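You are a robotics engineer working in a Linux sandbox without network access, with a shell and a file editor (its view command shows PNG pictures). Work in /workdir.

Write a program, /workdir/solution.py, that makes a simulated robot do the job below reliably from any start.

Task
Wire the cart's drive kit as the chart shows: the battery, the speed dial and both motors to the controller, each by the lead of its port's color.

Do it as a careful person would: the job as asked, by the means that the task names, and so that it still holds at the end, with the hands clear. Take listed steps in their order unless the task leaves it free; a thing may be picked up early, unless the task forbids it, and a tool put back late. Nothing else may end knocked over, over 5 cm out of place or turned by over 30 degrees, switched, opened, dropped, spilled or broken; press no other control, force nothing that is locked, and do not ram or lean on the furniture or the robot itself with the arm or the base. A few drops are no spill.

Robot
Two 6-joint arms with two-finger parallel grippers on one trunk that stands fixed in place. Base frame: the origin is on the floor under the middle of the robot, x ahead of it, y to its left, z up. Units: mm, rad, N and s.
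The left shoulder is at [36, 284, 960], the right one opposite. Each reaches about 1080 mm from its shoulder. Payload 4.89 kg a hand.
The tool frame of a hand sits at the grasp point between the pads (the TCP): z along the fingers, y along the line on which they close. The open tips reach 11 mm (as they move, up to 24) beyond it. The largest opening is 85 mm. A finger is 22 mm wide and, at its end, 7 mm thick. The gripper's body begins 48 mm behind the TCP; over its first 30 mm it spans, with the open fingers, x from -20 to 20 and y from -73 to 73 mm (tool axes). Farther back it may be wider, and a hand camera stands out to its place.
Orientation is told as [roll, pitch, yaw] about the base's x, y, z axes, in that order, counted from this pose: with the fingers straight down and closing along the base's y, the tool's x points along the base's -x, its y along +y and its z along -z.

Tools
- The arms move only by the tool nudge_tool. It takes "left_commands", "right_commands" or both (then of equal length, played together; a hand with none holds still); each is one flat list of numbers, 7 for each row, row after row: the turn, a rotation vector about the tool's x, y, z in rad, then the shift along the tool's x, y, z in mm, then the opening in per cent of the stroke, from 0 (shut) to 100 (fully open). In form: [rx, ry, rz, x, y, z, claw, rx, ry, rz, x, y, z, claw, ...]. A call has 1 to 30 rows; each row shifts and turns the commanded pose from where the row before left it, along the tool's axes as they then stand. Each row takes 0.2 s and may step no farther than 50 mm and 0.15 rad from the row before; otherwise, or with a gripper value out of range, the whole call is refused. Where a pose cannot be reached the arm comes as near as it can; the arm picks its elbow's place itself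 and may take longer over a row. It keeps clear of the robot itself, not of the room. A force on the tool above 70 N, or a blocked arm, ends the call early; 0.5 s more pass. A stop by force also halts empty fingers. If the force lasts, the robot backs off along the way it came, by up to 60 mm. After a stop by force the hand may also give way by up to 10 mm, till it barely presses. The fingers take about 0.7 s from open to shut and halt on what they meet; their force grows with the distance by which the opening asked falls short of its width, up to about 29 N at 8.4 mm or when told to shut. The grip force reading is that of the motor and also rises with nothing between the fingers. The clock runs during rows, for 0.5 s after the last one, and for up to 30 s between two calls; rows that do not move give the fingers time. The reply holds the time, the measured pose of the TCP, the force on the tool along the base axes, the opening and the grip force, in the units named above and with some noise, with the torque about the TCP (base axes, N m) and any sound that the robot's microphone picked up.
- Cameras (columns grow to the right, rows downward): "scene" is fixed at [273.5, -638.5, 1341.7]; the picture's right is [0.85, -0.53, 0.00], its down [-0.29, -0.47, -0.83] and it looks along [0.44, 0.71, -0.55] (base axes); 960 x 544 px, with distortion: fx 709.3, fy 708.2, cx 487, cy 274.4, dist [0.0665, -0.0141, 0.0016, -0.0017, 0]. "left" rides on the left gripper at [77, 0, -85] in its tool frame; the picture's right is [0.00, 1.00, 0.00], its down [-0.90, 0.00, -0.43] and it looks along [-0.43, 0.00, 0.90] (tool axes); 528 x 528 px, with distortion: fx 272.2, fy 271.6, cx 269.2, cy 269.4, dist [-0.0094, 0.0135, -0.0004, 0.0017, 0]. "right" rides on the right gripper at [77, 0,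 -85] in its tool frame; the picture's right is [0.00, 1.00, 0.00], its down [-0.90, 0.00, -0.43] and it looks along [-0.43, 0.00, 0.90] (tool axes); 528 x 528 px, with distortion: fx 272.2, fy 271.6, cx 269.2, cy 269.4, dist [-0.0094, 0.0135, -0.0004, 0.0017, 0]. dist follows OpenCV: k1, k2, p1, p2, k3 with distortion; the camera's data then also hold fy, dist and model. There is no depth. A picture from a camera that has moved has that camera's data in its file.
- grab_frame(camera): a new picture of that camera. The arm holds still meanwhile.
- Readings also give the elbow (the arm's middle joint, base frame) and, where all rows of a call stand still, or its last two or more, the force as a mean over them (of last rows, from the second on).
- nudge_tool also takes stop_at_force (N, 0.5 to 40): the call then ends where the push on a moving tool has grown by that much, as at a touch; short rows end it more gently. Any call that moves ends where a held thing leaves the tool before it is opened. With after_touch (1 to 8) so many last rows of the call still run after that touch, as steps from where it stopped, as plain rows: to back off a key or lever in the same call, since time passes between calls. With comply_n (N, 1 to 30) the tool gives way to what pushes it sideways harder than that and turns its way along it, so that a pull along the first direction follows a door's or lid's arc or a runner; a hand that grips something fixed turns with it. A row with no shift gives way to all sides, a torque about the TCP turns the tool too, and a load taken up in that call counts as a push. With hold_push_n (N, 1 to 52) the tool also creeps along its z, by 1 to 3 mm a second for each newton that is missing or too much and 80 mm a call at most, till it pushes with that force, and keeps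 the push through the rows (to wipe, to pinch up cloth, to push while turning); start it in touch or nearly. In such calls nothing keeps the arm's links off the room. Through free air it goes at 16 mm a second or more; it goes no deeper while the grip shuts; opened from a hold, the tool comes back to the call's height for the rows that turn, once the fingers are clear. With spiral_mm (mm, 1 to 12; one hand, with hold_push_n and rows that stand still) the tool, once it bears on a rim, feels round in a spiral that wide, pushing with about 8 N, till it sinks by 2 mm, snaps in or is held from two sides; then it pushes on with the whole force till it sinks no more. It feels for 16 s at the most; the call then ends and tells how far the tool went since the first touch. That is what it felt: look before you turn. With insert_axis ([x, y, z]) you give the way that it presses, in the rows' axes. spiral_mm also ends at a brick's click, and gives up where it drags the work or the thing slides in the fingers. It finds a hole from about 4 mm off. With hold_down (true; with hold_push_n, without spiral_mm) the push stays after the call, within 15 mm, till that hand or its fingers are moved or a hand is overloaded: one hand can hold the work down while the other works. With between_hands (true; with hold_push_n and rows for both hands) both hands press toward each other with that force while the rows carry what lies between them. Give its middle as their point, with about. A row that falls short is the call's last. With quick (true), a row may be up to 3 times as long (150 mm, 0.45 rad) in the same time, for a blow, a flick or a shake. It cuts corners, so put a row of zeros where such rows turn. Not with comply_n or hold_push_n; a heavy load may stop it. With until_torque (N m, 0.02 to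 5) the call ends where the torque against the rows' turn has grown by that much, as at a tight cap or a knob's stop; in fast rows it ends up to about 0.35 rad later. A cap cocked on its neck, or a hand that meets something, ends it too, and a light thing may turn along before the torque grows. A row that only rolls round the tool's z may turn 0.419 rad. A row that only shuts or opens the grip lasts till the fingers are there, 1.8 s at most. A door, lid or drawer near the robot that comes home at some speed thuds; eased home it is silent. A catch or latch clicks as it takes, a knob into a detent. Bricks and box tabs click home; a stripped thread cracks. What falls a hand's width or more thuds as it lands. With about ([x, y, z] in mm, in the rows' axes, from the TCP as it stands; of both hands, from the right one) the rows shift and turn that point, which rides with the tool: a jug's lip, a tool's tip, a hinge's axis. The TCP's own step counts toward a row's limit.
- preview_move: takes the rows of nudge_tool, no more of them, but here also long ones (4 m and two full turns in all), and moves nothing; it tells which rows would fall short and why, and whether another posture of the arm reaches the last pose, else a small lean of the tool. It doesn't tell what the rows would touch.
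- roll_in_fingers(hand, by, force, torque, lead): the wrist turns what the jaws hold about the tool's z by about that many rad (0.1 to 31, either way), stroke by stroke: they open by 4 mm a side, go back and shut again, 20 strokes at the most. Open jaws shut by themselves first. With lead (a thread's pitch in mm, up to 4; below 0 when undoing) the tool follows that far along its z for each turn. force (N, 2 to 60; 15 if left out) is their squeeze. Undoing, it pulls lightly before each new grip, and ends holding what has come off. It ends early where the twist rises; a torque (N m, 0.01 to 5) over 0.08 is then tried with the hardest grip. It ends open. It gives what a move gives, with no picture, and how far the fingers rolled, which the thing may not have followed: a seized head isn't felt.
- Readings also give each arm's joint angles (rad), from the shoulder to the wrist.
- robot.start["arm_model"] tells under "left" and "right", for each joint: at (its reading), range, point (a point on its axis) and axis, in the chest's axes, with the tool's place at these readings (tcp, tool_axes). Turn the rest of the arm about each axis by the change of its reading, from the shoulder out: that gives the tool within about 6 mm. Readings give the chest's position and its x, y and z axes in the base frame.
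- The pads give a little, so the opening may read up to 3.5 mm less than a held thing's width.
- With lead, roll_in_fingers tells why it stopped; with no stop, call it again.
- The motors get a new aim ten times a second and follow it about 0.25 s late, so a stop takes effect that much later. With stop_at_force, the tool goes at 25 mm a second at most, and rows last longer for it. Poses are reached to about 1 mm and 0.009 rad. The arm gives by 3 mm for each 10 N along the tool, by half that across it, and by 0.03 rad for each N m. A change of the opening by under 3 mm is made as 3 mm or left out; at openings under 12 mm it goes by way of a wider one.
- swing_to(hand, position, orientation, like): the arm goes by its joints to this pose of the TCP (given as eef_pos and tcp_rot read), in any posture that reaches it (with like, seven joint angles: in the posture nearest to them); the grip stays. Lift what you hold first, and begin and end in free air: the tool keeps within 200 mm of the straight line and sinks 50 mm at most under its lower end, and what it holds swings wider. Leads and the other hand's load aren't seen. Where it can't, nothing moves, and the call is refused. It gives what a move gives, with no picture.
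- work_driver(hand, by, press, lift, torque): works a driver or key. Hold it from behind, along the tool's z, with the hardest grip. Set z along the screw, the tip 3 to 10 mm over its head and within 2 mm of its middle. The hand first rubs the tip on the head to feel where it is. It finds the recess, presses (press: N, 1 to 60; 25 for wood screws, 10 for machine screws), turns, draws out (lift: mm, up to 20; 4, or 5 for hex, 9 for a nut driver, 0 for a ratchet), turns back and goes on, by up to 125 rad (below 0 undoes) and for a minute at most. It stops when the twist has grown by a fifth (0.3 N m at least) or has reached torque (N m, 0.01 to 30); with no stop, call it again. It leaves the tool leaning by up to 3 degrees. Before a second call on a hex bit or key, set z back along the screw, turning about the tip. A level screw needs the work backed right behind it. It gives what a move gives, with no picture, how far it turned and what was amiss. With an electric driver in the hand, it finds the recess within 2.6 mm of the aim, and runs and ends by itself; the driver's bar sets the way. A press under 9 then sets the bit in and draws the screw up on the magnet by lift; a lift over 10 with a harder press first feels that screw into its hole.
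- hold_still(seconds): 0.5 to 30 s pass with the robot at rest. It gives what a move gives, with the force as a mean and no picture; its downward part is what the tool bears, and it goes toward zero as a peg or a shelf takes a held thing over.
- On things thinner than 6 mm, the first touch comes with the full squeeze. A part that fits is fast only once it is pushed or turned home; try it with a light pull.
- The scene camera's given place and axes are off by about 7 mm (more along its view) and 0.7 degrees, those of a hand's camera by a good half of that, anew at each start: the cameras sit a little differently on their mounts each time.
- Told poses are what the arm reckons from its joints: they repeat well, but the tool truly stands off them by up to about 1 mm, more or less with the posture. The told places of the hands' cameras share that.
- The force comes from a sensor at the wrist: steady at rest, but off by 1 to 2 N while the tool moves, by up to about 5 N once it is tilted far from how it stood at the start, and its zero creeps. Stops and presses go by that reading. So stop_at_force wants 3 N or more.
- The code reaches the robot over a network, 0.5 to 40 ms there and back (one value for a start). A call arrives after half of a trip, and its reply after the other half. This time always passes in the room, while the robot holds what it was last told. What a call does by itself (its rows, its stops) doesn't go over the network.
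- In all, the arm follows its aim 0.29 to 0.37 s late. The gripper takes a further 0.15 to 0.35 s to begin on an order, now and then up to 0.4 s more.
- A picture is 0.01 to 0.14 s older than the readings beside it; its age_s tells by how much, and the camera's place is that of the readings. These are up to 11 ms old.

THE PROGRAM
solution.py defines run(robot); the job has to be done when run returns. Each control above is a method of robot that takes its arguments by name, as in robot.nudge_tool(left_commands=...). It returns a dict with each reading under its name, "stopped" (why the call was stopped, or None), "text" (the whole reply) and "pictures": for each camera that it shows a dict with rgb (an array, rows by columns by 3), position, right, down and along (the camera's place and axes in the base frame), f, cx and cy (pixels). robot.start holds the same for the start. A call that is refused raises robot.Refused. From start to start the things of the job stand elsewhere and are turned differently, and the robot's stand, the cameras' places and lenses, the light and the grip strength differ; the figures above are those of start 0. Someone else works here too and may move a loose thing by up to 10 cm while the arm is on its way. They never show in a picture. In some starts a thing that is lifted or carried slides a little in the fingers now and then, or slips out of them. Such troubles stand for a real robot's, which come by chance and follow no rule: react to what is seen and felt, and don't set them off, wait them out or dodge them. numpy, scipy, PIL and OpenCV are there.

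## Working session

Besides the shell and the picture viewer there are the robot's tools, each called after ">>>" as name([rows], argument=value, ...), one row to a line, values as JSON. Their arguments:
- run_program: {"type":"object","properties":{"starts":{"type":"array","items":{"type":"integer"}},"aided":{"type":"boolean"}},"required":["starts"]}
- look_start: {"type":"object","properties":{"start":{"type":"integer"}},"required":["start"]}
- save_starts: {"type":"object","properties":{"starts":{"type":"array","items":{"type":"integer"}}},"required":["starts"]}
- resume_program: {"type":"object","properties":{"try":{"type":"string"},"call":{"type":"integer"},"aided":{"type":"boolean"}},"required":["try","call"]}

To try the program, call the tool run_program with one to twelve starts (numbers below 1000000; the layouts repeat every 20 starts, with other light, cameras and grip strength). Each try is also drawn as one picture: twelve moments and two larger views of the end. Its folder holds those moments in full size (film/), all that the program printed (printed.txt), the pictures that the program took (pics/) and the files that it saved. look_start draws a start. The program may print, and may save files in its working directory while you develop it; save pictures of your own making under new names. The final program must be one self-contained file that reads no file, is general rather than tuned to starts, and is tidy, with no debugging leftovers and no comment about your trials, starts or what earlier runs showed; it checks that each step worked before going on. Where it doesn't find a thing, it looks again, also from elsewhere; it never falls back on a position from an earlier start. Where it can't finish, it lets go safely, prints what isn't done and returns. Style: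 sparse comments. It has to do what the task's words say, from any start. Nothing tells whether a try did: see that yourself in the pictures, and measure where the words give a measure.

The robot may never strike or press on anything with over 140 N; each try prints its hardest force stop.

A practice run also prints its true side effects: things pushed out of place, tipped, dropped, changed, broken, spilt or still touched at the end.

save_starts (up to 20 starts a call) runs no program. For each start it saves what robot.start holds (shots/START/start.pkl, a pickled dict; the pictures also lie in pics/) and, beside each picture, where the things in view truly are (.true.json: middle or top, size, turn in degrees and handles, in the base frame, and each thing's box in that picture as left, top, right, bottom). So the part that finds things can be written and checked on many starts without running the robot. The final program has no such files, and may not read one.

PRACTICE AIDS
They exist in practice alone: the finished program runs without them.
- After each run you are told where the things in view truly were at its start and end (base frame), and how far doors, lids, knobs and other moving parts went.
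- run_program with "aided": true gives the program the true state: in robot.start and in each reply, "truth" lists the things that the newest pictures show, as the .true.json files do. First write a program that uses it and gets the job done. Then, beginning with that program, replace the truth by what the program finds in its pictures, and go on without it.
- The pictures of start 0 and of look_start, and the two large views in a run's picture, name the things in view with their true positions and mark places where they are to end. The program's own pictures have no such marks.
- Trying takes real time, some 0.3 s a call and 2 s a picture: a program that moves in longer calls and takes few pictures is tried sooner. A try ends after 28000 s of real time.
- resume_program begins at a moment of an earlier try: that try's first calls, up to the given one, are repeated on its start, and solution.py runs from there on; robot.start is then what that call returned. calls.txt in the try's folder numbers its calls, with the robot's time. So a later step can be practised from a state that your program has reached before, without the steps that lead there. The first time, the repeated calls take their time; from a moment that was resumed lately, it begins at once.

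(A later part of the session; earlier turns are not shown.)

View /workdir/v/a.jpg

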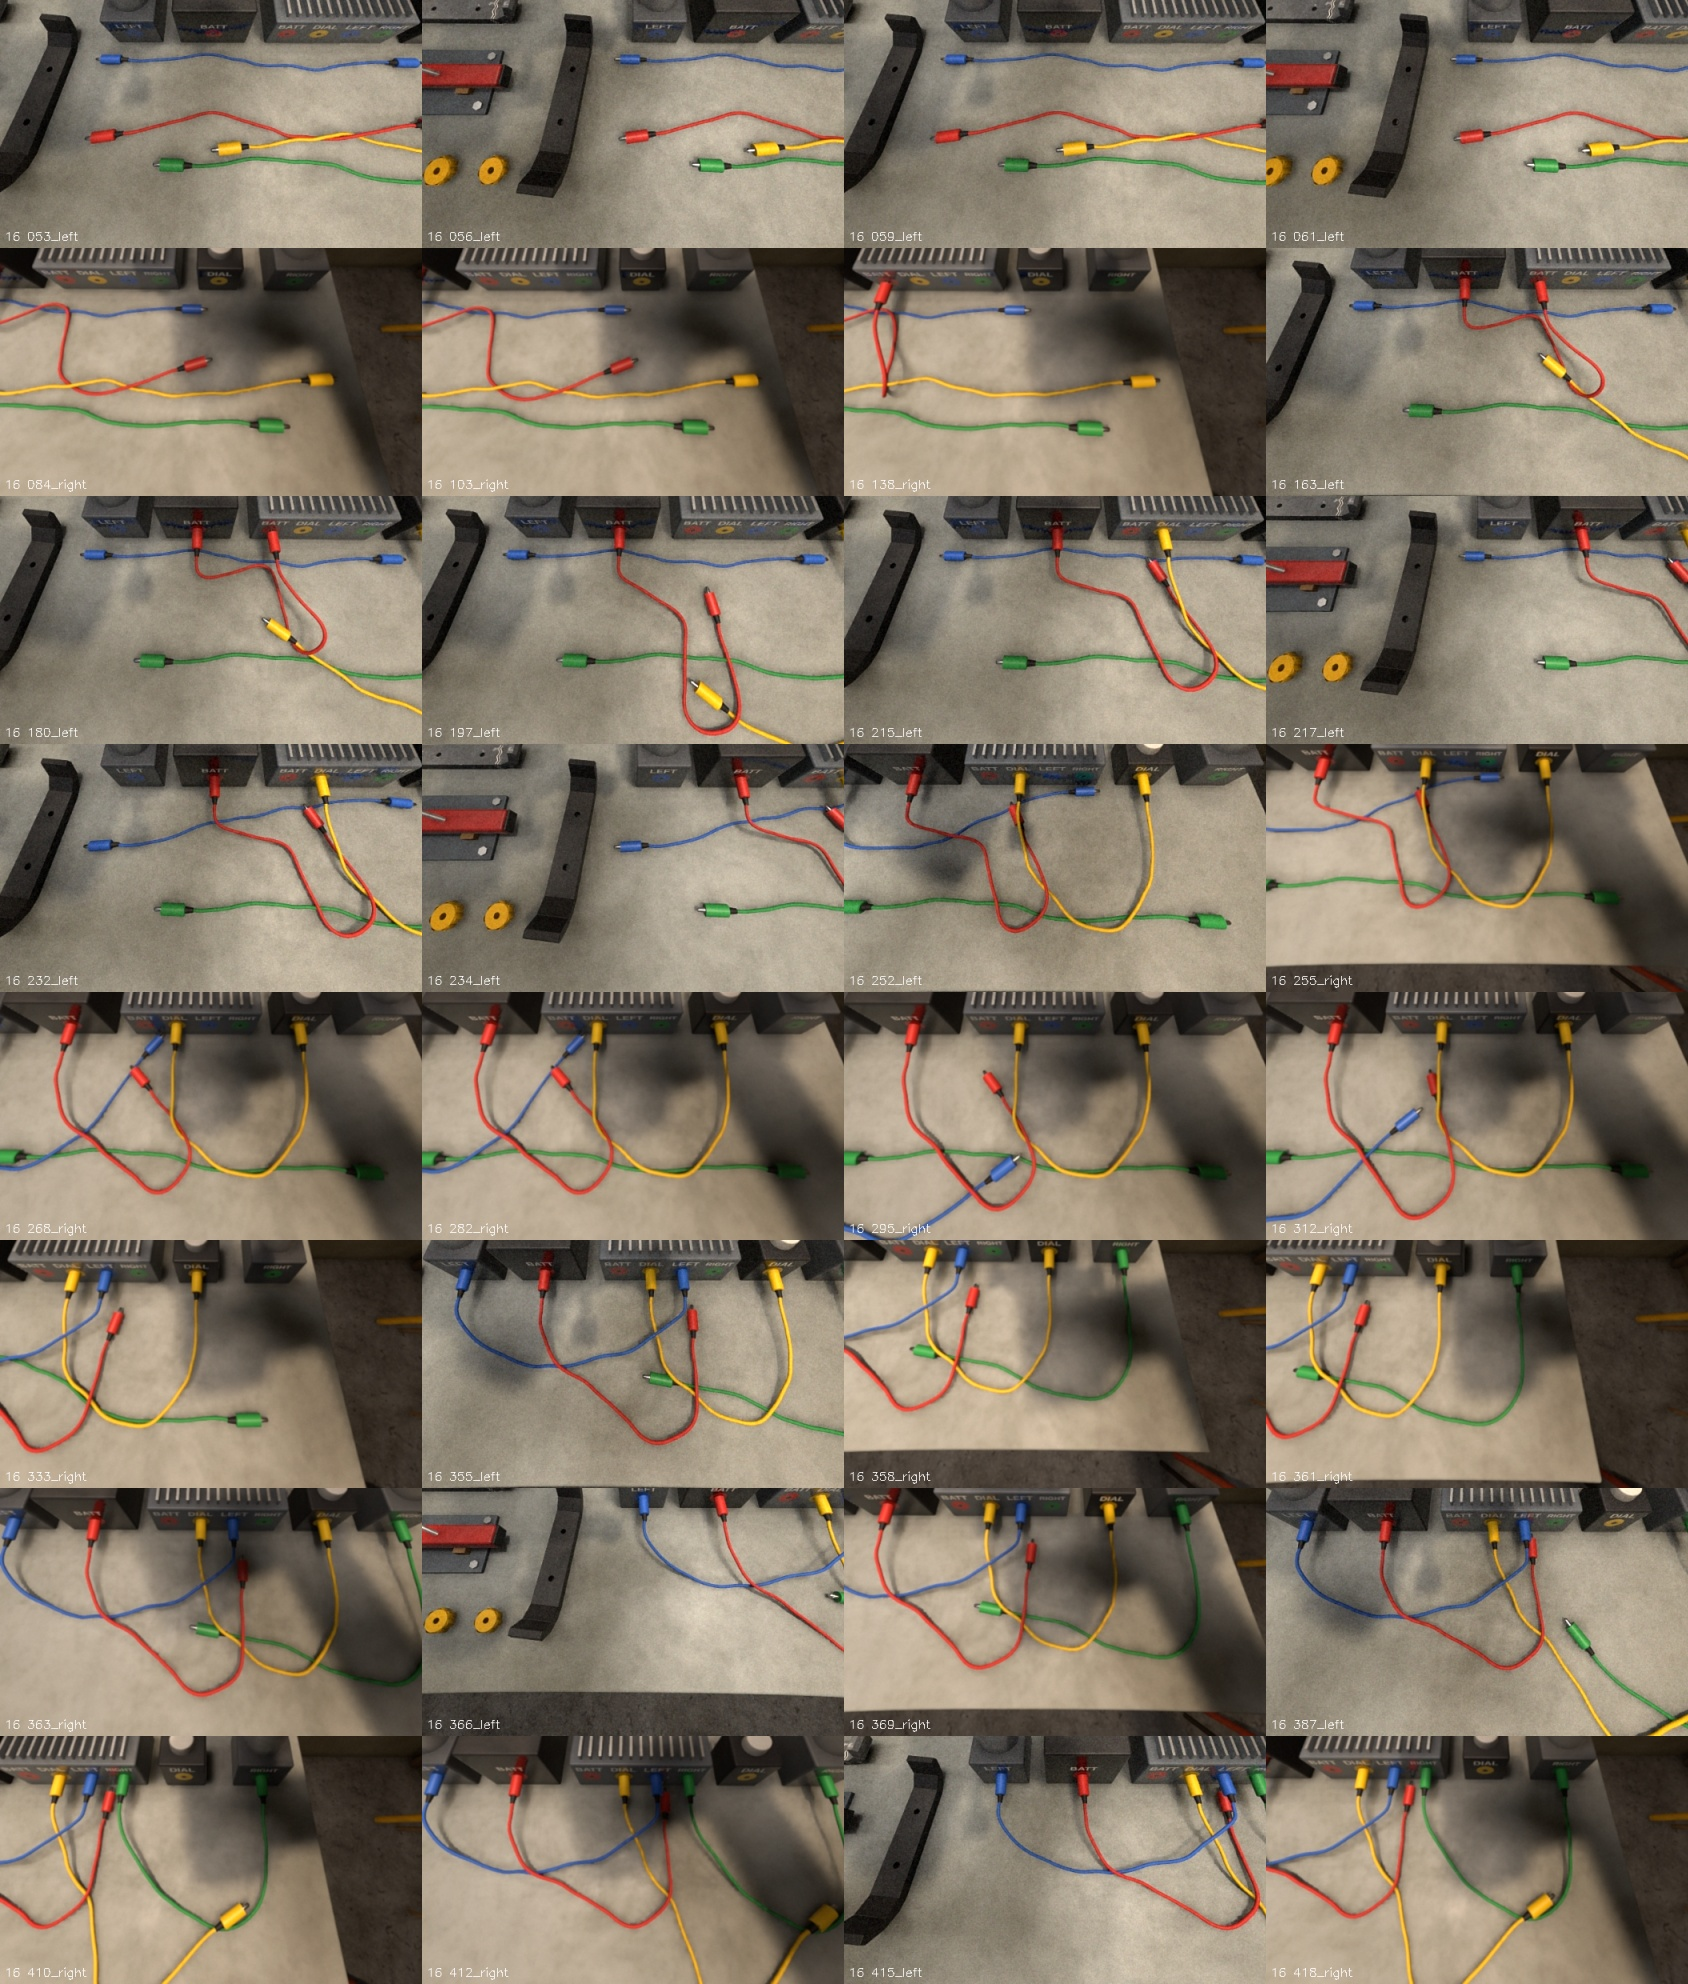

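```bash
cd /workdir && cat build.sh && wc -l src/*.py && cat src/a_base.py
```

```text
#!/bin/bash
cd /workdir
cat src/a_base.py src/b_plugs.py src/c_grips.py src/d_job.py > solution.py
if [ "$1" = final ]; then sed -i '/# dbg$/d' solution.py; fi
python -m pyflakes solution.py 2>/dev/null; python -c "import solution"
  436 src/a_base.py
  204 src/b_plugs.py
  157 src/c_grips.py
  323 src/d_job.py
 1120 total
"""Wire the drive kit: every lead joins the two ports of its colour.

Lengths are in mm, angles in rad, forces in N, places in the base frame.
"""
from collections import Counter
from dataclasses import dataclass, field, replace
from itertools import product

import cv2
import numpy as np
from scipy import ndimage
from scipy.optimize import least_squares
from scipy.spatial.transform import Rotation

# Battery, speed dial, left motor, right motor.
HUES = {"red": 1.0, "yellow": 46.0, "blue": 222.0, "green": 133.0}

BARREL_R, BARREL_HALF = 7.0, 14.0
PIN, BOOT, CORD_R = 10.0, 10.0, 2.0
LEAD_LENGTH = 380.0
DISC_R, PORT_HEIGHT = 12.0, 36.0
MARGIN = 115.0  # the work area reaches this far beyond the outer ports
VERBOSE = False  # dbg
import functools, builtins  # dbg
print = functools.partial(builtins.print, file=open("log.txt", "a"), flush=True)  # dbg
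UNIT_STEPS = ((0, 95), (13, 123), (33, 148))  # no unit is higher, from so far behind its front on

STROKE, TIP = 85.0, 23.5
PINCHED = 12.9  # the gap that the fingers read on a barrel
TILT = 10  # degrees that the hand leans away from the units as it plugs in
LIFT_OFF, STAND_OFF = 0.8, 45.0
PUSH, PULL_LIMIT = 17.0, 6.0

UP = np.array([0.0, 0.0, 1.0])
TOOL = np.zeros(3), np.eye(3)
deg = np.radians


def unit(v):
    return v / np.linalg.norm(v)


def wrap(angle):
    return (angle + np.pi) % (2 * np.pi) - np.pi


def direction(yaw, pitch=0.0):
    return np.array([np.cos(yaw) * np.cos(pitch), np.sin(yaw) * np.cos(pitch), np.sin(pitch)])


def tool_axes(yaw, tilt=0.0, roll=0.0):
    """Fingers down, tipped forward by tilt, then rolled about the level heading yaw."""
    return Rotation.from_euler("yxz", [-tilt, roll, yaw]).as_matrix() @ np.diag([-1.0, 1.0, -1.0])


def partly(axes, goal_axes, share):
    return axes @ Rotation.from_rotvec(share * Rotation.from_matrix(axes.T @ goal_axes).as_rotvec()).as_matrix()


def at_least(place, height):
    return np.array([*place[:2], max(place[2], height)])


# ---------------------------------------------------------------- pictures

class Shot:
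    """A hand camera's picture with its geometry and colour maps."""

    def __init__(self, picture, mount=np.zeros(6)):
        self.told_place = np.array(picture["position"], float)
        self.told_axes = np.column_stack([picture["right"], picture["down"], picture["along"]])
        self.matrix = np.array([[picture["f"], 0, picture["cx"]],
                                [0, picture.get("fy", picture["f"]), picture["cy"]], [0, 0, 1.0]])
        self.dist = np.array(picture.get("dist", np.zeros(5)), float)
        self.correct(mount)

        rgb = cv2.GaussianBlur(np.asarray(picture["rgb"], np.float32), (0, 0), 0.7)
        upper = rgb[:300:3, ::3].reshape(-1, 3)
        light = upper.sum(1)
        rgb /= np.median(upper[light >= np.percentile(light, 60)], axis=0).astype(np.float32)
        self.hue, _, self.value = cv2.split(cv2.cvtColor(rgb, cv2.COLOR_RGB2HSV))
        self.chroma = self.value - rgb.min(2)
        self.strength = np.clip((self.chroma / (self.value + 0.05) - 0.17) / 0.24, 0, 1)
        self.cover = {}
        for colour, centre in HUES.items():
            off = np.abs((self.hue - centre + 180) % 360 - 180)
            self.cover[colour] = self.strength * np.clip((28 - off) / 10, 0, 1)

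    def correct(self, mount):
        self.place = self.told_place + self.told_axes @ mount[:3]
        self.axes = self.told_axes @ Rotation.from_rotvec(mount[3:]).as_matrix()

    def project(self, points):
        q = (np.asarray(points, float) - self.place) @ self.axes
        depth = np.maximum(q[..., 2], 1.0)
        x, y = np.clip(q[..., 0] / depth, -2, 2), np.clip(q[..., 1] / depth, -2, 2)
        k1, k2, p1, p2, k3 = self.dist
        rr = x * x + y * y
        gain = 1 + rr * (k1 + rr * (k2 + rr * k3))
        u = x * gain + 2 * p1 * x * y + p2 * (rr + 2 * x * x)
        v = y * gain + 2 * p2 * x * y + p1 * (rr + 2 * y * y)
        return np.stack([u, v], -1) * np.diag(self.matrix)[:2] + self.matrix[:2, 2]

    def rays(self, pixels):
        """Directions through pixels, scaled to unit depth."""
        pixels = np.asarray(pixels, float)
        flat = cv2.undistortPoints(pixels.reshape(-1, 1, 2), self.matrix, self.dist).reshape(pixels.shape)
        return flat @ self.axes[:, :2].T + self.axes[:, 2]

    def on_plane(self, pixels, point, normal):
        rays = self.rays(pixels)
        return self.place + rays * ((point - self.place) @ normal / (rays @ normal))[..., None]

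    def sample(self, image, points):
        pixels = self.project(points)
        return ndimage.map_coordinates(image, [pixels[..., 1], pixels[..., 0]], order=1)

    def others(self, colour):
        return np.max([cover for name, cover in self.cover.items() if name != colour], axis=0)


def hole_centre(shot, colour, ellipse):
    """Centre of the colourless spot inside a port's disc, or None if there is none."""
    (u, v), (a, b), angle = ellipse
    inner = np.zeros(shot.chroma.shape, np.uint8)
    cv2.ellipse(inner, ((u, v), (a * 0.65, b * 0.65), angle), 1, -1)
    rows, cols = np.nonzero(inner)
    if len(rows) < 12:
        return None
    tint = shot.chroma[rows, cols] * np.clip(np.cos(deg(shot.hue[rows, cols] - HUES[colour])), 0, 1)
    ring = np.percentile(tint, 75)
    if np.percentile(tint, 4) >= 0.65 * ring:
        return None
    weight = np.clip(0.75 * ring - tint, 0, None) ** 2
    return np.array([cols @ weight, rows @ weight]) / weight.sum()


def find_discs(shot):
    """Coloured discs with a hole, as (colour, pixel, rough place from the disc's size)."""
    found = []
    signal = shot.chroma * (shot.strength > 0.2)
    peak = cv2.dilate(cv2.blur(signal, (3, 3)), np.ones((15, 15), np.uint8))
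    mask = (signal > 0.5 * peak) & (signal > 0.03)
    for contour in cv2.findContours(mask.astype(np.uint8), cv2.RETR_LIST, cv2.CHAIN_APPROX_NONE)[0]:
        area, rim = -cv2.contourArea(contour, oriented=True), contour[:, 0]
        if area < 70:
            continue
        ellipse = (u, v), (a, b), angle = cv2.fitEllipse(contour)
        if not 0.85 * area < np.pi * a * b / 4 < 1.15 * area or min(a, b) < 6:
            continue
        upright = (rim - (u, v)) @ Rotation.from_euler("z", angle, degrees=True).as_matrix()[:2, :2]
        misfit = (np.hypot(2 * upright[:, 0] / a, 2 * upright[:, 1] / b) - 1) * min(a, b) / 2
        if misfit.std() > 0.45 + 0.01 * min(a, b):
            continue
        cols, rows = np.rint(0.7 * rim + 0.3 * rim.mean(0)).astype(int).T
        share, colour = max((cover[rows, cols].mean(), colour) for colour, cover in shot.cover.items())
        pixel = hole_centre(shot, colour, ellipse)
        if share < 0.4 or pixel is None or np.hypot(*(pixel - (u, v))) > 0.1 * max(a, b):
            continue
        ray, spread = unit(shot.rays(pixel)), shot.rays(rim)
        spread = spread / (spread @ ray)[:, None] - ray
        radius = np.sqrt(2 * np.linalg.eigvalsh(np.cov(spread.T))[-1]) + 0.4 / shot.matrix[0, 0]
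        found.append((colour, pixel, shot.place + ray * DISC_R / radius))
    return found


# ---------------------------------------------------------------- arms

class Hand:
    """One arm with its gripper and camera. Keeps track of the commanded pose."""

    def __init__(self, robot, side):
        self.robot, self.side = robot, side
        self.sign = 1.0 if side == "left" else -1.0
        self.base = np.array(robot.start["arm_model"][side]["point"][0], float) + robot.start["chest position"]
        self.mount = np.zeros(6)
        self.heard = ""
        self.read(robot.start)
        self.aim, self.aim_axes, self.opening = self.place, self.axes, min(self.gap, STROKE)

    def read(self, reply):
        self.place = np.array(reply[self.side + "_eef_pos"], float)
        turn = Rotation.from_euler("xyz", reply[self.side + "_tcp_rot"])
        self.axes = turn.as_matrix() @ np.diag([-1.0, 1.0, -1.0])
        self.force = np.array(reply[self.side + "_ft_force"], float)
        self.gap = float(reply[self.side + "_finger_gap"])

    def send(self, rows, **options):
        """Plays rows; returns why they were stopped, or None."""
        claw = float(np.clip(100 * self.opening / STROKE, 0, 100))
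        flat = [float(x) for row in rows for x in (*row, claw)]
        reply = self.robot.nudge_tool(**{self.side + "_commands": flat}, **options)
        self.read(reply)
        self.heard += "".join(line + "\n" for line in reply["text"].splitlines() if line.startswith("heard"))
        self.stop = reply["stopped"]  # dbg
        if reply["stopped"]:
            self.aim, self.aim_axes = self.place, self.axes
        return reply["stopped"]

    def move(self, *poses, step=45.0, turn=0.14, guard=None):
        """Goes through (place, axes) poses in straight lines; False if it was stopped."""
        rows = []
        place, axes = self.aim, self.aim_axes
        for goal, goal_axes in poses:
            shift = np.asarray(goal, float) - place
            spin = Rotation.from_matrix(axes.T @ goal_axes).as_rotvec()
            count = int(max(1, np.ceil(np.linalg.norm(shift) / step), np.ceil(np.linalg.norm(spin) / turn)))
            for _ in range(count):
                row = (*(spin / count), *(axes.T @ shift / count))
                place, axes = place + shift / count, axes @ Rotation.from_rotvec(spin / count).as_matrix()
                rows.append((row, place, axes))
        options = {"stop_at_force": guard} if guard else {}
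        for first in range(0, len(rows), 30):
            part = rows[first:first + 30]
            if self.send([row for row, _, _ in part], **options):
                return False
            _, self.aim, self.aim_axes = part[-1]
        return True

    def shift(self, by, **options):
        return self.move((self.aim + by, self.aim_axes), **options)

    def arrive(self, *poses, within=1.2, **options):
        """A move through free air that is corrected by the measured pose."""
        if not self.move(*poses, **options):
            return False
        goal, goal_axes = poses[-1]
        for _ in range(2):
            slant = Rotation.from_matrix(self.axes.T @ goal_axes).magnitude()
            if np.linalg.norm(self.place - goal) < within and slant < 0.015:
                break
            self.aim, self.aim_axes = self.place, self.axes
            if not self.move(poses[-1], **options):
                return False
        self.aim, self.aim_axes = (self.aim, self.aim_axes) if self.near(goal) else (self.place, self.axes)
        return self.near(goal)

    def near(self, goal):
        return np.linalg.norm(self.place - goal) < 4

    def grip(self, opening):
        self.opening = opening
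        self.send([(0.0,) * 6])

    @property
    def holding(self):
        return self.opening == 0 and self.gap > 1.5

    def look(self):
        return Shot(self.robot.grab_frame(camera=self.side)["pictures"][self.side], self.mount)

    def reaches(self, place, axes):
        wrist = place - 242 * axes[:, 2]
        return np.linalg.norm(wrist - self.base) < 885 and self.sign * wrist[1] > -260

    def park(self):
        self.arrive((np.array([660.0, 440 * self.sign, 1055.0]), tool_axes(0)), within=4)


# ---------------------------------------------------------------- ports

@dataclass
class Kit:
    ports: dict  # colour -> its two ports, the right one first
    inward: np.ndarray
    middle: np.ndarray
    table: float
    filled: set = field(default_factory=set)  # (colour, index) of the ports that hold their plug

    @property
    def yaw(self):
        return np.arctan2(self.inward[1], self.inward[0])

    @property
    def along(self):
        return np.cross(UP, self.inward)

    def at(self, ahead, left, height):
        """A place told from the middle of the units' fronts, on the bench."""
        return np.array([*self.middle[:2], self.table + height]) + ahead * self.inward + left * self.along

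    def local(self, points):
        return (points - self.at(0, 0, 0)) @ np.column_stack([self.inward, self.along, UP])

    @property
    def span(self):
        lefts = [self.local(port)[1] for pair in self.ports.values() for port in pair]
        return min(lefts), max(lefts)

    def free(self, colour):
        return [index for index in (0, 1) if (colour, index) not in self.filled]

    def anchors(self, colour):
        """Where the cord leaves the seated plugs of a lead."""
        return [port - (2 * BARREL_HALF + BOOT) * self.inward
                for index, port in enumerate(self.ports[colour]) if (colour, index) in self.filled]

    def loop(self, colour):
        """Where a wired lead lies: its right and left end, and how far it reaches out from the units."""
        right, left = (self.local(port)[1] for port in self.ports[colour])
        return right, left, 2 * BARREL_HALF + BOOT + 0.43 * np.sqrt(max(LEAD_LENGTH ** 2 - (left - right) ** 2, 0))

    def loops(self, ahead=0.0):
        """The wired leads that reach out about this far."""
        loops = [self.loop(colour) for colour in HUES if not self.free(colour)]
        return [loop for loop in loops if loop[2] + 15 > -ahead]

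    def strands_between(self, start, end):
        """Whether wired leads run out from the units between two places, given as (ahead, left)."""
        crossed = np.zeros(np.shape(end[1]), bool)
        for right, left, depth in self.loops():
            for strand in (right, left):
                crossed |= ((start[1] - strand) * (end[1] - strand) < 0) & (depth + 15 > -np.maximum(start[0], end[0]))
        return crossed


def meet(sights):
    """The point nearest to the rays of (shot, pixel) sights."""
    left, right = np.zeros((3, 3)), np.zeros(3)
    for shot, pixel in sights:
        ray = unit(shot.rays(pixel))
        across = np.eye(3) - np.outer(ray, ray)
        left += across
        right += across @ shot.place
    return np.linalg.lstsq(left, right, rcond=None)[0]


def group_discs(views):
    """Sights of the same disc, gathered over (hand, shot, discs) views."""
    groups = []
    for hand, shot, discs in views:
        for colour, pixel, rough in discs:
            for group in groups:
                if group["colour"] == colour and np.linalg.norm(np.median(group["rough"], axis=0) - rough) < 45:
                    break
            else:
                group = {"colour": colour, "rough": [], "sights": []}
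                groups.append(group)
            group["rough"].append(rough)
            group["sights"].append((hand, shot, pixel))
    for group in groups:
        sights = group["sights"]
        while len(sights) >= 2:
            group["place"] = place = meet([sight[1:] for sight in sights])
            misses = [np.linalg.norm(np.cross(place - shot.place, unit(shot.rays(pixel)))) for _, shot, pixel in sights]
            if max(misses) < 16:
                break
            del sights[int(np.argmax(misses))]
    kept = []
    for group in sorted(groups, key=lambda group: -len(group["sights"])):
        if len(group["sights"]) >= 2 and all(np.linalg.norm(group["place"] - other["place"]) > 25 for other in kept):
            kept.append(group)
    return kept


def port_row(groups):
    """The largest set of discs that stand in one level line, with two of a colour at most."""
    best = []
    for i, a in enumerate(groups):
        for b in groups[:i]:
            line = unit((b["place"] - a["place"]) * (1, 1, 0) + 1e-6)
            row = [g for g in groups if np.linalg.norm(np.cross(g["place"] - a["place"], line)) < 15]
            best = max(best, row, key=len)
    return [group for colour in HUES for group in [g for g in best if g["colour"] == colour][:2]]


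def adjust(hands, row):
    """Refines the cameras' mounts and the ports' places together."""
    def misses(x):
        mounts = dict(zip(hands, x[:12].reshape(2, 6)))
        out = [mount / (4, 4, 4, 0.007, 0.007, 0.007) * 0.5 for mount in mounts.values()]
        for group, place in zip(row, x[12:].reshape(-1, 3)):
            for hand, shot, pixel in group["sights"]:
                shot.correct(mounts[hand])
                out.append((shot.project(place) - pixel) * np.linalg.norm(place - shot.place) / shot.matrix[0, 0])
        return np.concatenate(out)

    start = np.concatenate([hand.mount for hand in hands] + [group["place"] for group in row])
    fit = least_squares(misses, start, loss="soft_l1", f_scale=0.6, x_scale="jac")
    misses(fit.x)
    for hand, mount in zip(hands, fit.x[:12].reshape(2, 6)):
        hand.mount = mount
    for group, place in zip(row, fit.x[12:].reshape(-1, 3)):
        group["place"] = place
    return fit.fun[12:]


def make_kit(row):
    places = np.array([group["place"] for group in row])
    middle = places.mean(0)
    line = np.linalg.svd((places - middle)[:, :2])[2][0]
    inward = np.array([line[1], -line[0], 0.0]) * np.sign(line[1])
    ports = {colour: sorted((g["place"] for g in row if g["colour"] == colour), key=lambda p: p[1])
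             for colour in HUES}
    return Kit(ports, inward, middle, middle[2] - PORT_HEIGHT)


def survey(hands):
    """Finds the ports, and calibrates both hand cameras on them from several sides."""
    views = []

    def look_from(hand, place, axes):
        hand.arrive((np.array(place, float), axes), within=4)
        shot = hand.look()
        views.append((hand, shot, find_discs(shot)))

    for hand in hands:
        hand.opening = STROKE
        hand.park()
    for ahead, aside in ((620, 170), (540, 300), (700, 100)):
        for hand in hands:
            look_from(hand, (ahead, hand.sign * aside, 950), tool_axes(0, deg(25)))
            look_from(hand, (ahead + 20, hand.sign * (aside - 150), 930), tool_axes(0, deg(35)))
            hand.park()
        row = port_row(group_discs(views))
        if len(row) >= 5:
            break
    else:
        return None

    for back in (0, 40, 80):
        for hand in hands:
            kit = make_kit(row)
            for left, yaw, tilt, roll in ((230, 0, 25, 0), (140, 55, 22, 0), (130, 0, 0, 0), (20, -55, 22, 0),
                                          (20, 0, 25, 0), (120, 0, 35, 18), (120, 0, 35, -18)):
                axes = tool_axes(kit.yaw + deg(yaw) * hand.sign, deg(tilt), deg(roll))
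                look_from(hand, kit.at(-85 - back, hand.sign * left, 125), axes)
            hand.park()
            row = port_row(group_discs(views))
        adjust(hands, row)
        row = port_row(row)
        kit = make_kit(row)
        if all(len(pair) == 2 for pair in kit.ports.values()):
            return kit
    return None
```

```bash
cd /workdir && cat src/b_plugs.py src/c_grips.py
```

```text
# ---------------------------------------------------------------- plugs

@dataclass
class Plug:
    colour: str
    centre: np.ndarray
    axis: np.ndarray  # from the cord to the pin

    @property
    def yaw(self):
        return np.arctan2(self.axis[1], self.axis[0])

    @property
    def pitch(self):
        return np.arcsin(np.clip(self.axis[2], -1, 1))

    @property
    def axes(self):
        return np.column_stack([self.axis, direction(self.yaw + np.pi / 2), direction(self.yaw, self.pitch + np.pi / 2)])

    def at(self, ahead, left=0.0, up=0.0):
        return self.centre + np.stack(np.broadcast_arrays(ahead, left, up), -1) @ self.axes.T

    def moved(self, x):
        """Shifted along its own axes by x[:3], its pin swung left and up by x[3:5]."""
        return Plug(self.colour, self.at(*x[:3]), unit(self.axes @ (1.0, x[3], x[4])))

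    def carried(self, before, after):
        """Where it is once the hand that holds it has gone from one pose to another."""
        turn = after[1] @ before[1].T
        return Plug(self.colour, after[0] + turn @ (self.centre - before[0]), turn @ self.axis)


def outside(shot, plug, pixels, rear, front, radius):
    """Signed distance in pixels from the outline of a cylinder on the plug's axis."""
    angle = np.linspace(0, 2 * np.pi, 28, endpoint=False)
    rims = plug.at(np.array([[rear], [front]]), radius * np.cos(angle), radius * np.sin(angle))
    points = shot.project(rims.reshape(-1, 3))
    hull = points[cv2.convexHull(points.astype(np.float32), returnPoints=False)[:, 0]]
    edges = np.roll(hull, -1, 0) - hull
    normals = edges[:, ::-1] * (1, -1) / (np.linalg.norm(edges, axis=1, keepdims=True) + 1e-9)
    return (pixels @ normals.T - (hull * normals).sum(1)).max(1)


def window(shot, point, reach):
    """The pixels within reach (mm) of where a point shows."""
    u, v = shot.project(point)
    size = min(reach * shot.matrix[0, 0] / max((point - shot.place) @ shot.axes[:, 2], 1.0), 120)
    height, width = shot.value.shape
    cols, rows = np.meshgrid(np.arange(max(u - size, 0), min(u + size, width - 1), dtype=int),
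                             np.arange(max(v - size, 0), min(v + size, height - 1), dtype=int))
    return np.column_stack([cols.ravel(), rows.ravel()])


def fit_plug(shot, guess, doubt, rounds=3):
    """Fits the barrel's outline to a picture. Returns the plug and how well it overlaps there (0 to 1)."""
    x, overlap = np.zeros(6), 0.0
    doubt = np.array([*doubt, 0.7])
    hidden = cv2.dilate(shot.others(guess.colour), np.ones((3, 3), np.uint8)) > 0.4

    for soft in np.geomspace(2.0, 0.8, rounds):
        plug = guess.moved(x)
        pixels = window(shot, plug.centre, 28)
        if len(pixels) < 100:
            return guess, 0.0
        pixels = pixels[outside(shot, plug, pixels, -BARREL_HALF, BARREL_HALF, BARREL_R) < 2 + 3 * soft]
        pixels = pixels[outside(shot, plug, pixels, -BARREL_HALF - 25, -BARREL_HALF, 4.0) > 0.5]
        pixels = pixels[~hidden[pixels[:, 1], pixels[:, 0]]]
        seen = shot.cover[guess.colour][pixels[:, 1], pixels[:, 0]]

        def drawn(x):
            edge = outside(shot, guess.moved(x), pixels, -BARREL_HALF, BARREL_HALF, BARREL_R) - x[5]
            return 0.5 - 0.5 * np.tanh(edge / soft)

        x = least_squares(lambda x: np.append(drawn(x) - seen, x / doubt), x, x_scale=doubt, max_nfev=12, ftol=1e-3).x
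        overlap = np.minimum(drawn(x), seen).sum() / (np.maximum(drawn(x), seen).sum() + 1)
    return guess.moved(x), overlap


def cord_end_score(shot, plug):
    """How much the plug's rear looks like the cord's end: a dark boot, then the cord."""
    ahead, left = np.meshgrid(np.arange(-36.0, -26), np.arange(-7.0, 8))
    points = plug.at(ahead, left, -1.0)
    cord = np.maximum(shot.sample(shot.cover[plug.colour], points), 0.5 * shot.sample(shot.others(plug.colour), points))
    ahead, left = np.meshgrid(np.arange(-22.0, -17), np.arange(-2.0, 3))
    boot = np.median(shot.sample(shot.value, plug.at(ahead, left)))
    beside = np.median(shot.sample(shot.value, plug.at(ahead, 6 * left)))
    return cord.max(0).mean() + 0.7 * np.clip(1 - boot / (beside + 0.02), 0, 1)


def barrel_kernels():
    y, x = np.mgrid[-26:27, -26:27]
    for angle in np.linspace(0, np.pi, 12, endpoint=False):
        ahead = np.abs(x * np.cos(angle) + y * np.sin(angle))
        aside = np.abs(y * np.cos(angle) - x * np.sin(angle))
        core = (ahead <= 12) & (aside <= 5.5)
        sides = (ahead <= 12) & (aside >= 10.5) & (aside <= 14)
        ends = (ahead >= 20) & (ahead <= 24) & (aside <= 7)
        yield angle, np.float32(core / core.sum()), np.float32(sides / sides.sum() + ends / ends.sum())


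class TopView:
    """A picture from above, laid out on the bench at 1 mm a cell, with the loose plugs in it."""

    def __init__(self, shot, kit):
        self.shot, self.kit = shot, kit
        nadir = kit.local(shot.place)
        self.corner = np.array([-270.0, round(nadir[1]) - 280.0])
        self.left, self.ahead = np.meshgrid(self.corner[1] + np.arange(560), self.corner[0] + np.arange(270))
        points = kit.at(0, 0, BARREL_R) + self.ahead[..., None] * kit.inward + self.left[..., None] * kit.along
        u, v = np.float32(shot.project(points)).transpose(2, 0, 1)
        self.seen = (np.minimum(u, v) > 1) & (np.maximum(u, v) < shot.value.shape[1] - 2)
        self.seen &= (self.left > kit.span[0] - MARGIN) & (self.left < kit.span[1] + MARGIN)
        self.cover = {}
        for colour, cover in shot.cover.items():
            tint = shot.chroma * cover
            peak = cv2.dilate(tint, np.ones((7, 7), np.uint8)) + 1e-3
            sharp = cover * np.clip((tint / peak - 0.25) / 0.25, 0, 1)
            self.cover[colour] = cv2.remap(sharp, u, v, cv2.INTER_LINEAR) * self.seen
        self.plugs = [plug for colour in HUES if kit.free(colour) for plug in self.find(colour)]

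    def cells(self, points):
        return np.moveaxis(self.kit.local(points)[..., :2] - self.corner, -1, 0)

    def read(self, layer, points):
        return ndimage.map_coordinates(layer, self.cells(points), order=0, mode="nearest")

    def find(self, colour):
        own = self.cover[colour]
        others = np.max([cover for name, cover in self.cover.items() if name != colour], axis=0)
        between = cv2.morphologyEx(own, cv2.MORPH_CLOSE, np.ones((9, 9), np.uint8))
        filled = np.maximum(own, 0.8 * np.minimum(others, between))
        angles, scores = zip(*((angle, cv2.filter2D(filled, -1, core) - 0.6 * cv2.filter2D(own, -1, ring))
                               for angle, core, ring in barrel_kernels()))
        score, best = np.max(scores, axis=0), np.argmax(scores, axis=0)
        plugs = []
        for _ in range(6):
            cell = np.unravel_index(score.argmax(), score.shape)
            if score[cell] < 0.55:
                break
            score[np.hypot(self.ahead - self.ahead[cell], self.left - self.left[cell]) < 14] = 0
            centre = self.kit.at(self.ahead[cell], self.left[cell], BARREL_R)
            if self.is_seated(colour, centre):
                continue
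            axis = np.cos(angles[best[cell]]) * self.kit.along + np.sin(angles[best[cell]]) * self.kit.inward
            guess = max((Plug(colour, centre, way) for way in (axis, -axis)), key=lambda p: cord_end_score(self.shot, p))
            plug, overlap = fit_plug(self.shot, guess, (5, 5, 0.1, 0.3, 0.01), 2)
            print('   cand', colour, self.kit.local(centre).round(), round(float(score.max()), 2), round(overlap, 2), [round(cord_end_score(self.shot, Plug(colour, plug.centre, s * plug.axis)), 2) for s in (1, -1)]) if VERBOSE else 0  # dbg
            if overlap > 0.68 and cord_end_score(self.shot, plug) > 0.6:
                if all(np.linalg.norm(plug.centre - other.centre) > 12 for other in plugs):
                    plugs.append(plug)
        return plugs

    def is_seated(self, colour, centre):
        pixel = self.shot.project(centre)[None]
        return any(outside(self.shot, seated_plug(self.kit, colour, port), pixel, -BARREL_HALF, BARREL_HALF,
                           BARREL_R)[0] < 1 and filled_port(self.shot, self.kit, colour, port)
                   for port in self.kit.ports[colour])

    def distance_to(self, plug, rear, front):
        """Each cell's distance from a stretch of the plug's axis."""
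        centre, axis = self.kit.local(plug.centre), self.kit.local(plug.centre + plug.axis)
        axis = unit((axis - centre)[:2])
        ahead, left = self.ahead - centre[0], self.left - centre[1]
        share = np.clip(ahead * axis[0] + left * axis[1], rear, front)
        return np.hypot(ahead - share * axis[0], left - share * axis[1])

    def loose(self, colour):
        return [plug for plug in self.plugs if plug.colour == colour]

    def heights(self, plug, own=True):
        """How high things stand on the bench, but for the plug and the first bit (or all) of its cord."""
        body = self.distance_to(plug, -BARREL_HALF - BOOT, BARREL_HALF + PIN)
        across = self.distance_to(plug, 4 - BARREL_HALF - BOOT, BARREL_HALF + PIN - 4) < 3
        heights = np.zeros(self.seen.shape, np.float32)
        for colour, cover in self.cover.items():
            cord, level = cover > 0.45, np.full(cover.shape, 2 * CORD_R)
            if colour == plug.colour:
                cord &= own & (self.distance_to(plug, -BARREL_HALF - 35, BARREL_HALF) > BARREL_R + 3)
            if (cord & across).sum() > 4:
                level = np.maximum(level, np.minimum(18, 24 - 0.5 * ndimage.distance_transform_edt(~(cord & across))))
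            heights = np.maximum(heights, cord * level)
        for other in self.plugs:
            if np.linalg.norm(other.centre - plug.centre) > 5 or other.colour != plug.colour:
                shape = np.select([self.distance_to(other, 4 - BARREL_HALF, BARREL_HALF - 4) < BARREL_R,
                                   self.distance_to(other, 2 - BARREL_HALF - BOOT, BARREL_HALF + PIN - 2) < 3.5,
                                   (self.distance_to(other, -BARREL_HALF - 25, 0) < 4) & (heights > 0)], [14, 11, 9])
                heights = np.maximum(heights, shape)
        heights[(body < BARREL_R) & (heights <= 2 * CORD_R)] = 0
        return heights


def seated_plug(kit, colour, port):
    return Plug(colour, port - BARREL_HALF * kit.inward, kit.inward)


def filled_port(shot, kit, colour, port):
    """Whether a barrel of the port's colour stands out of it. The picture is one from above."""
    ahead, left = np.meshgrid(np.arange(-11.0, 2), np.arange(-4.0, 5))
    points = seated_plug(kit, colour, port).at(ahead, left, 3.0)
    own, others = shot.sample(shot.cover[colour], points), shot.sample(shot.others(colour), points)
    return own.sum() > 0.8 * (1 - others).sum() and own.mean() > 0.3



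# ---------------------------------------------------------------- grips

@dataclass
class Grip:
    place: np.ndarray
    axes: np.ndarray
    opening: float
    width: float
    firm: bool  # deep and straight enough to push the plug home
    score: float
    kind: tuple


def gripper_outline(opening):
    """Points on the outside of the gripper and its camera, in the tool frame."""
    half = opening / 2
    corners = np.array([(11, half + 7, TIP), (8, half + 13, 18), (8, half + 13, -15), (14, half + 29, -20),
                        (20, half + 41, -45), (20, 66, -70), (20, 66, -78), (27, 27, -130)])
    edge = np.concatenate([np.linspace(a, b, 5) for a, b in zip(corners, corners[1:])])
    boxes = np.array([(-57, 21, -80), (-57, 21, -122), (67, 21, -86), (94, 21, -86), (94, 21, -114)])
    side = np.concatenate([edge, edge * (-1, 1, 1), boxes])
    return np.concatenate([side, side * (1, -1, 1)])


def finger_soles(opening, width):
    """Points under the fingers, over the whole way that they close."""
    half = opening / 2
    soles = [(x, y, TIP) for x in np.linspace(-11, 11, 12) for y in np.linspace(width / 2 + 0.5, half + 7, 8)]
    soles += [(x, half + y, 18) for x in np.linspace(-8, 8, 7) for y in (9, 11, 13)]
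    return np.concatenate([soles, np.array(soles) * (1, -1, 1)])


def clearance(kit, points):
    """The least distance of points from the units, the seated plugs and what stands beside the work."""
    local = kit.local(points)
    ahead, left, height = local.T
    right_end, left_end = kit.span
    beyond = np.maximum(right_end - left, left - left_end)
    gaps = [np.maximum.reduce([front - ahead, height - top, beyond - 50]) for front, top in UNIT_STEPS]
    gaps += [90 - ahead, np.maximum(left_end + 88 - left, height - 55)]
    for colour, index in kit.filled:
        offset = local - kit.local(kit.ports[colour][index])
        offset[:, 0] -= np.clip(offset[:, 0], -2 * BARREL_HALF - BOOT, 0)
        gaps.append(np.linalg.norm(offset, axis=1) - BARREL_R)
    return np.min(gaps)


def lowest_grip(view, heights, point, axes, soles):
    """The deepest place for the hand round a point, and how far its tips then reach past the point."""
    level = point - TIP * axes[:, 2]
    under = level + soles @ axes.T
    depth = np.min(under[:, 2] - view.kit.table - view.read(heights, under) - LIFT_OFF) / -axes[2, 2]
    return level + depth * axes[:, 2], depth


def plan_grips(view, plug):
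    """All ways to take a plug that keep clear of the things round it."""
    heights, grips = view.heights(plug), []
    holds = [(ahead, 2 * BARREL_R, opening) for ahead in (-3, 1, -7, 6, -11) for opening in (22, 19)]
    holds.append((-BARREL_HALF - 13, 8, 14))
    for (ahead, width, opening), tilt, back in product(holds, (TILT, 0), (False, True)):
        soles, outline = finger_soles(opening, width), gripper_outline(opening)
        yaw = wrap(plug.yaw + back * np.pi)
        if abs(yaw) > deg(150):
            continue
        for roll in (0, 5, -5, 10, -10, 15, -15, 20, -20, 25, -25, 30, -30):
            axes = tool_axes(yaw, deg(tilt), deg(roll))
            place, depth = lowest_grip(view, heights, plug.at(ahead), axes, soles)
            if depth < -1.5 or (room := clearance(view.kit, place + outline @ axes.T)) < 2:
                continue
            firm = tilt == TILT and not back and -7 <= ahead <= 1 and abs(roll) <= 5 and depth > 2.4 and room > 4
            score = (min(depth, 4.5) + 0.3 * min(room, 10) + 0.3 * (opening == 22)
                     - 0.1 * abs(ahead + 3) - 0.02 * abs(roll) - 0.5 * back)
            grips.append(Grip(place, axes, opening, width, firm, score, (ahead, tilt, roll, back)))
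    return grips


def plan_pulls(view, colour, end, port):
    """Ways to draw a lead along by its cord, as (grip, shift), till its end lies where the grip was."""
    kit, heights = view.kit, view.heights(Plug(colour, end, view.kit.inward), own=False)
    room = ndimage.distance_transform_edt((heights == 0) & view.seen)
    own = view.cover[colour] > 0.45
    cells = np.column_stack([view.ahead[own], view.left[own]])
    soles, outline, pulls = finger_soles(18, 2 * CORD_R), gripper_outline(18), []
    for cell in cells[::25]:
        near = cells[np.linalg.norm(cells - cell, axis=1) < 16]
        spread, ways = np.linalg.eigh(np.cov(near.T) if len(near) > 40 else np.zeros((2, 2)))
        point = kit.at(*near.mean(0), CORD_R)
        length = np.linalg.norm(end - point)
        if spread[0] > 9 or spread[1] < 60 or length < 40:
            continue
        axis = ways[0, 1] * kit.inward + ways[1, 1] * kit.along
        axis *= np.sign(axis @ (end - point))
        ahead, left, _ = kit.local(point)
        goal = kit.local(point - min(length, 180) * axis)
        shift = kit.at(np.clip(goal[0], -160, -95), goal[1], CORD_R) - point
        for anchor in kit.anchors(colour):
            slack = max(LEAD_LENGTH - length - 50, np.linalg.norm(point - anchor))
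            shift *= max(share for share in np.linspace(0, 1, 21)
                         if np.linalg.norm(point + share * shift - anchor) <= slack)
        yaw = np.arctan(axis[1] / (axis[0] + 1e-9))
        for roll in (0, 6, -6, 12, -12):
            axes = tool_axes(yaw, 0, deg(roll))
            place, depth = lowest_grip(view, heights, point, axes, soles)
            if depth > -1.2 and clearance(kit, place + outline @ axes.T) > 3:
                cost = (0.4 * length + abs(left - kit.local(port)[1]) + 8 * max(24 - view.read(room, point[None])[0], 0)
                        + 2 * max(ahead + 85, 0) + 2 * max(-200 - ahead, 0) + 3 * abs(roll)
                        + max(length - np.linalg.norm(shift), 0))
                kind = (round(ahead / 25), round(left / 25))
                pulls.append((Grip(place, axes, 18, 2 * CORD_R, False, -cost / 30, kind), shift))
                break
    return pulls


def free_spot(view, taken, plug, allowed):
    """The place nearest to a plug where it can be laid with room all round. The view still shows it as taken."""
    kit = view.kit
    room = ndimage.distance_transform_edt((view.heights(taken, own=False) == 0) & view.seen)
    right_end, left_end = kit.span
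    ahead, left = np.meshgrid(np.arange(-195.0, -74, 5), np.arange(right_end - 60, left_end + 45, 5))
    spots = kit.at(0, 0, BARREL_R) + ahead.reshape(-1, 1) * kit.inward + left.reshape(-1, 1) * kit.along
    way = spots - plug.centre
    wired = sum((view.cover[colour] for colour in HUES if not kit.free(colour)), np.zeros(room.shape))
    path = plug.centre + np.linspace(0.1, 1, 25)[:, None, None] * way
    crossing = view.read(cv2.dilate(wired, np.ones((7, 7), np.uint8)), path).max(0) > 0.45
    detour = 130 * (crossing | kit.strands_between(kit.local(plug.centre), (ahead.ravel(), left.ravel())))
    travel = np.linalg.norm(way, axis=1) + 1.5 * np.clip(-way @ plug.axis, 0, None) + detour
    heading = np.clip(wrap(plug.yaw - kit.yaw), -deg(110), deg(110)) + kit.yaw
    options = []
    for yaw in heading + deg((0, 25, -25)):
        axis, side = direction(yaw), direction(yaw + np.pi / 2)
        beside = np.min([view.read(room, spots + a * axis + b * side) for a in (-11, -3, 5) for b in (-13, 0, 13)], 0)
        ends = np.min([view.read(room, spots + a * axis) for a in (-30, -20, 20)], 0)
        cramp = 12 * np.clip(18 - beside, 0, None) + 80 * (beside < 9) + 5 * np.clip(12 - ends, 0, None)
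        options += zip(travel + cramp + 25 * abs(yaw - heading), spots, [yaw] * len(spots))
    for _, spot, yaw in sorted(options, key=lambda option: option[0]):
        laid = Plug(plug.colour, spot, direction(yaw))
        if allowed(laid):
            place, axes = firm_pose(laid)
            if clearance(kit, place + gripper_outline(22) @ axes.T) > 14:
                return laid
    return None


def firm_pose(plug):
    axes = tool_axes(plug.yaw, deg(TILT))
    return plug.at(-3.0) - 19 * axes[:, 2], axes


def pose_for(held, goal):
    """The hand's pose that brings a plug, given in the tool frame, to the goal."""
    back = held.axis[0] > 0
    forward = -held.axis if back else held.axis
    axes = tool_axes(goal.yaw + back * np.pi, np.arctan2(forward[2], -forward[0]))
    return goal.centre - axes @ held.centre, axes
```

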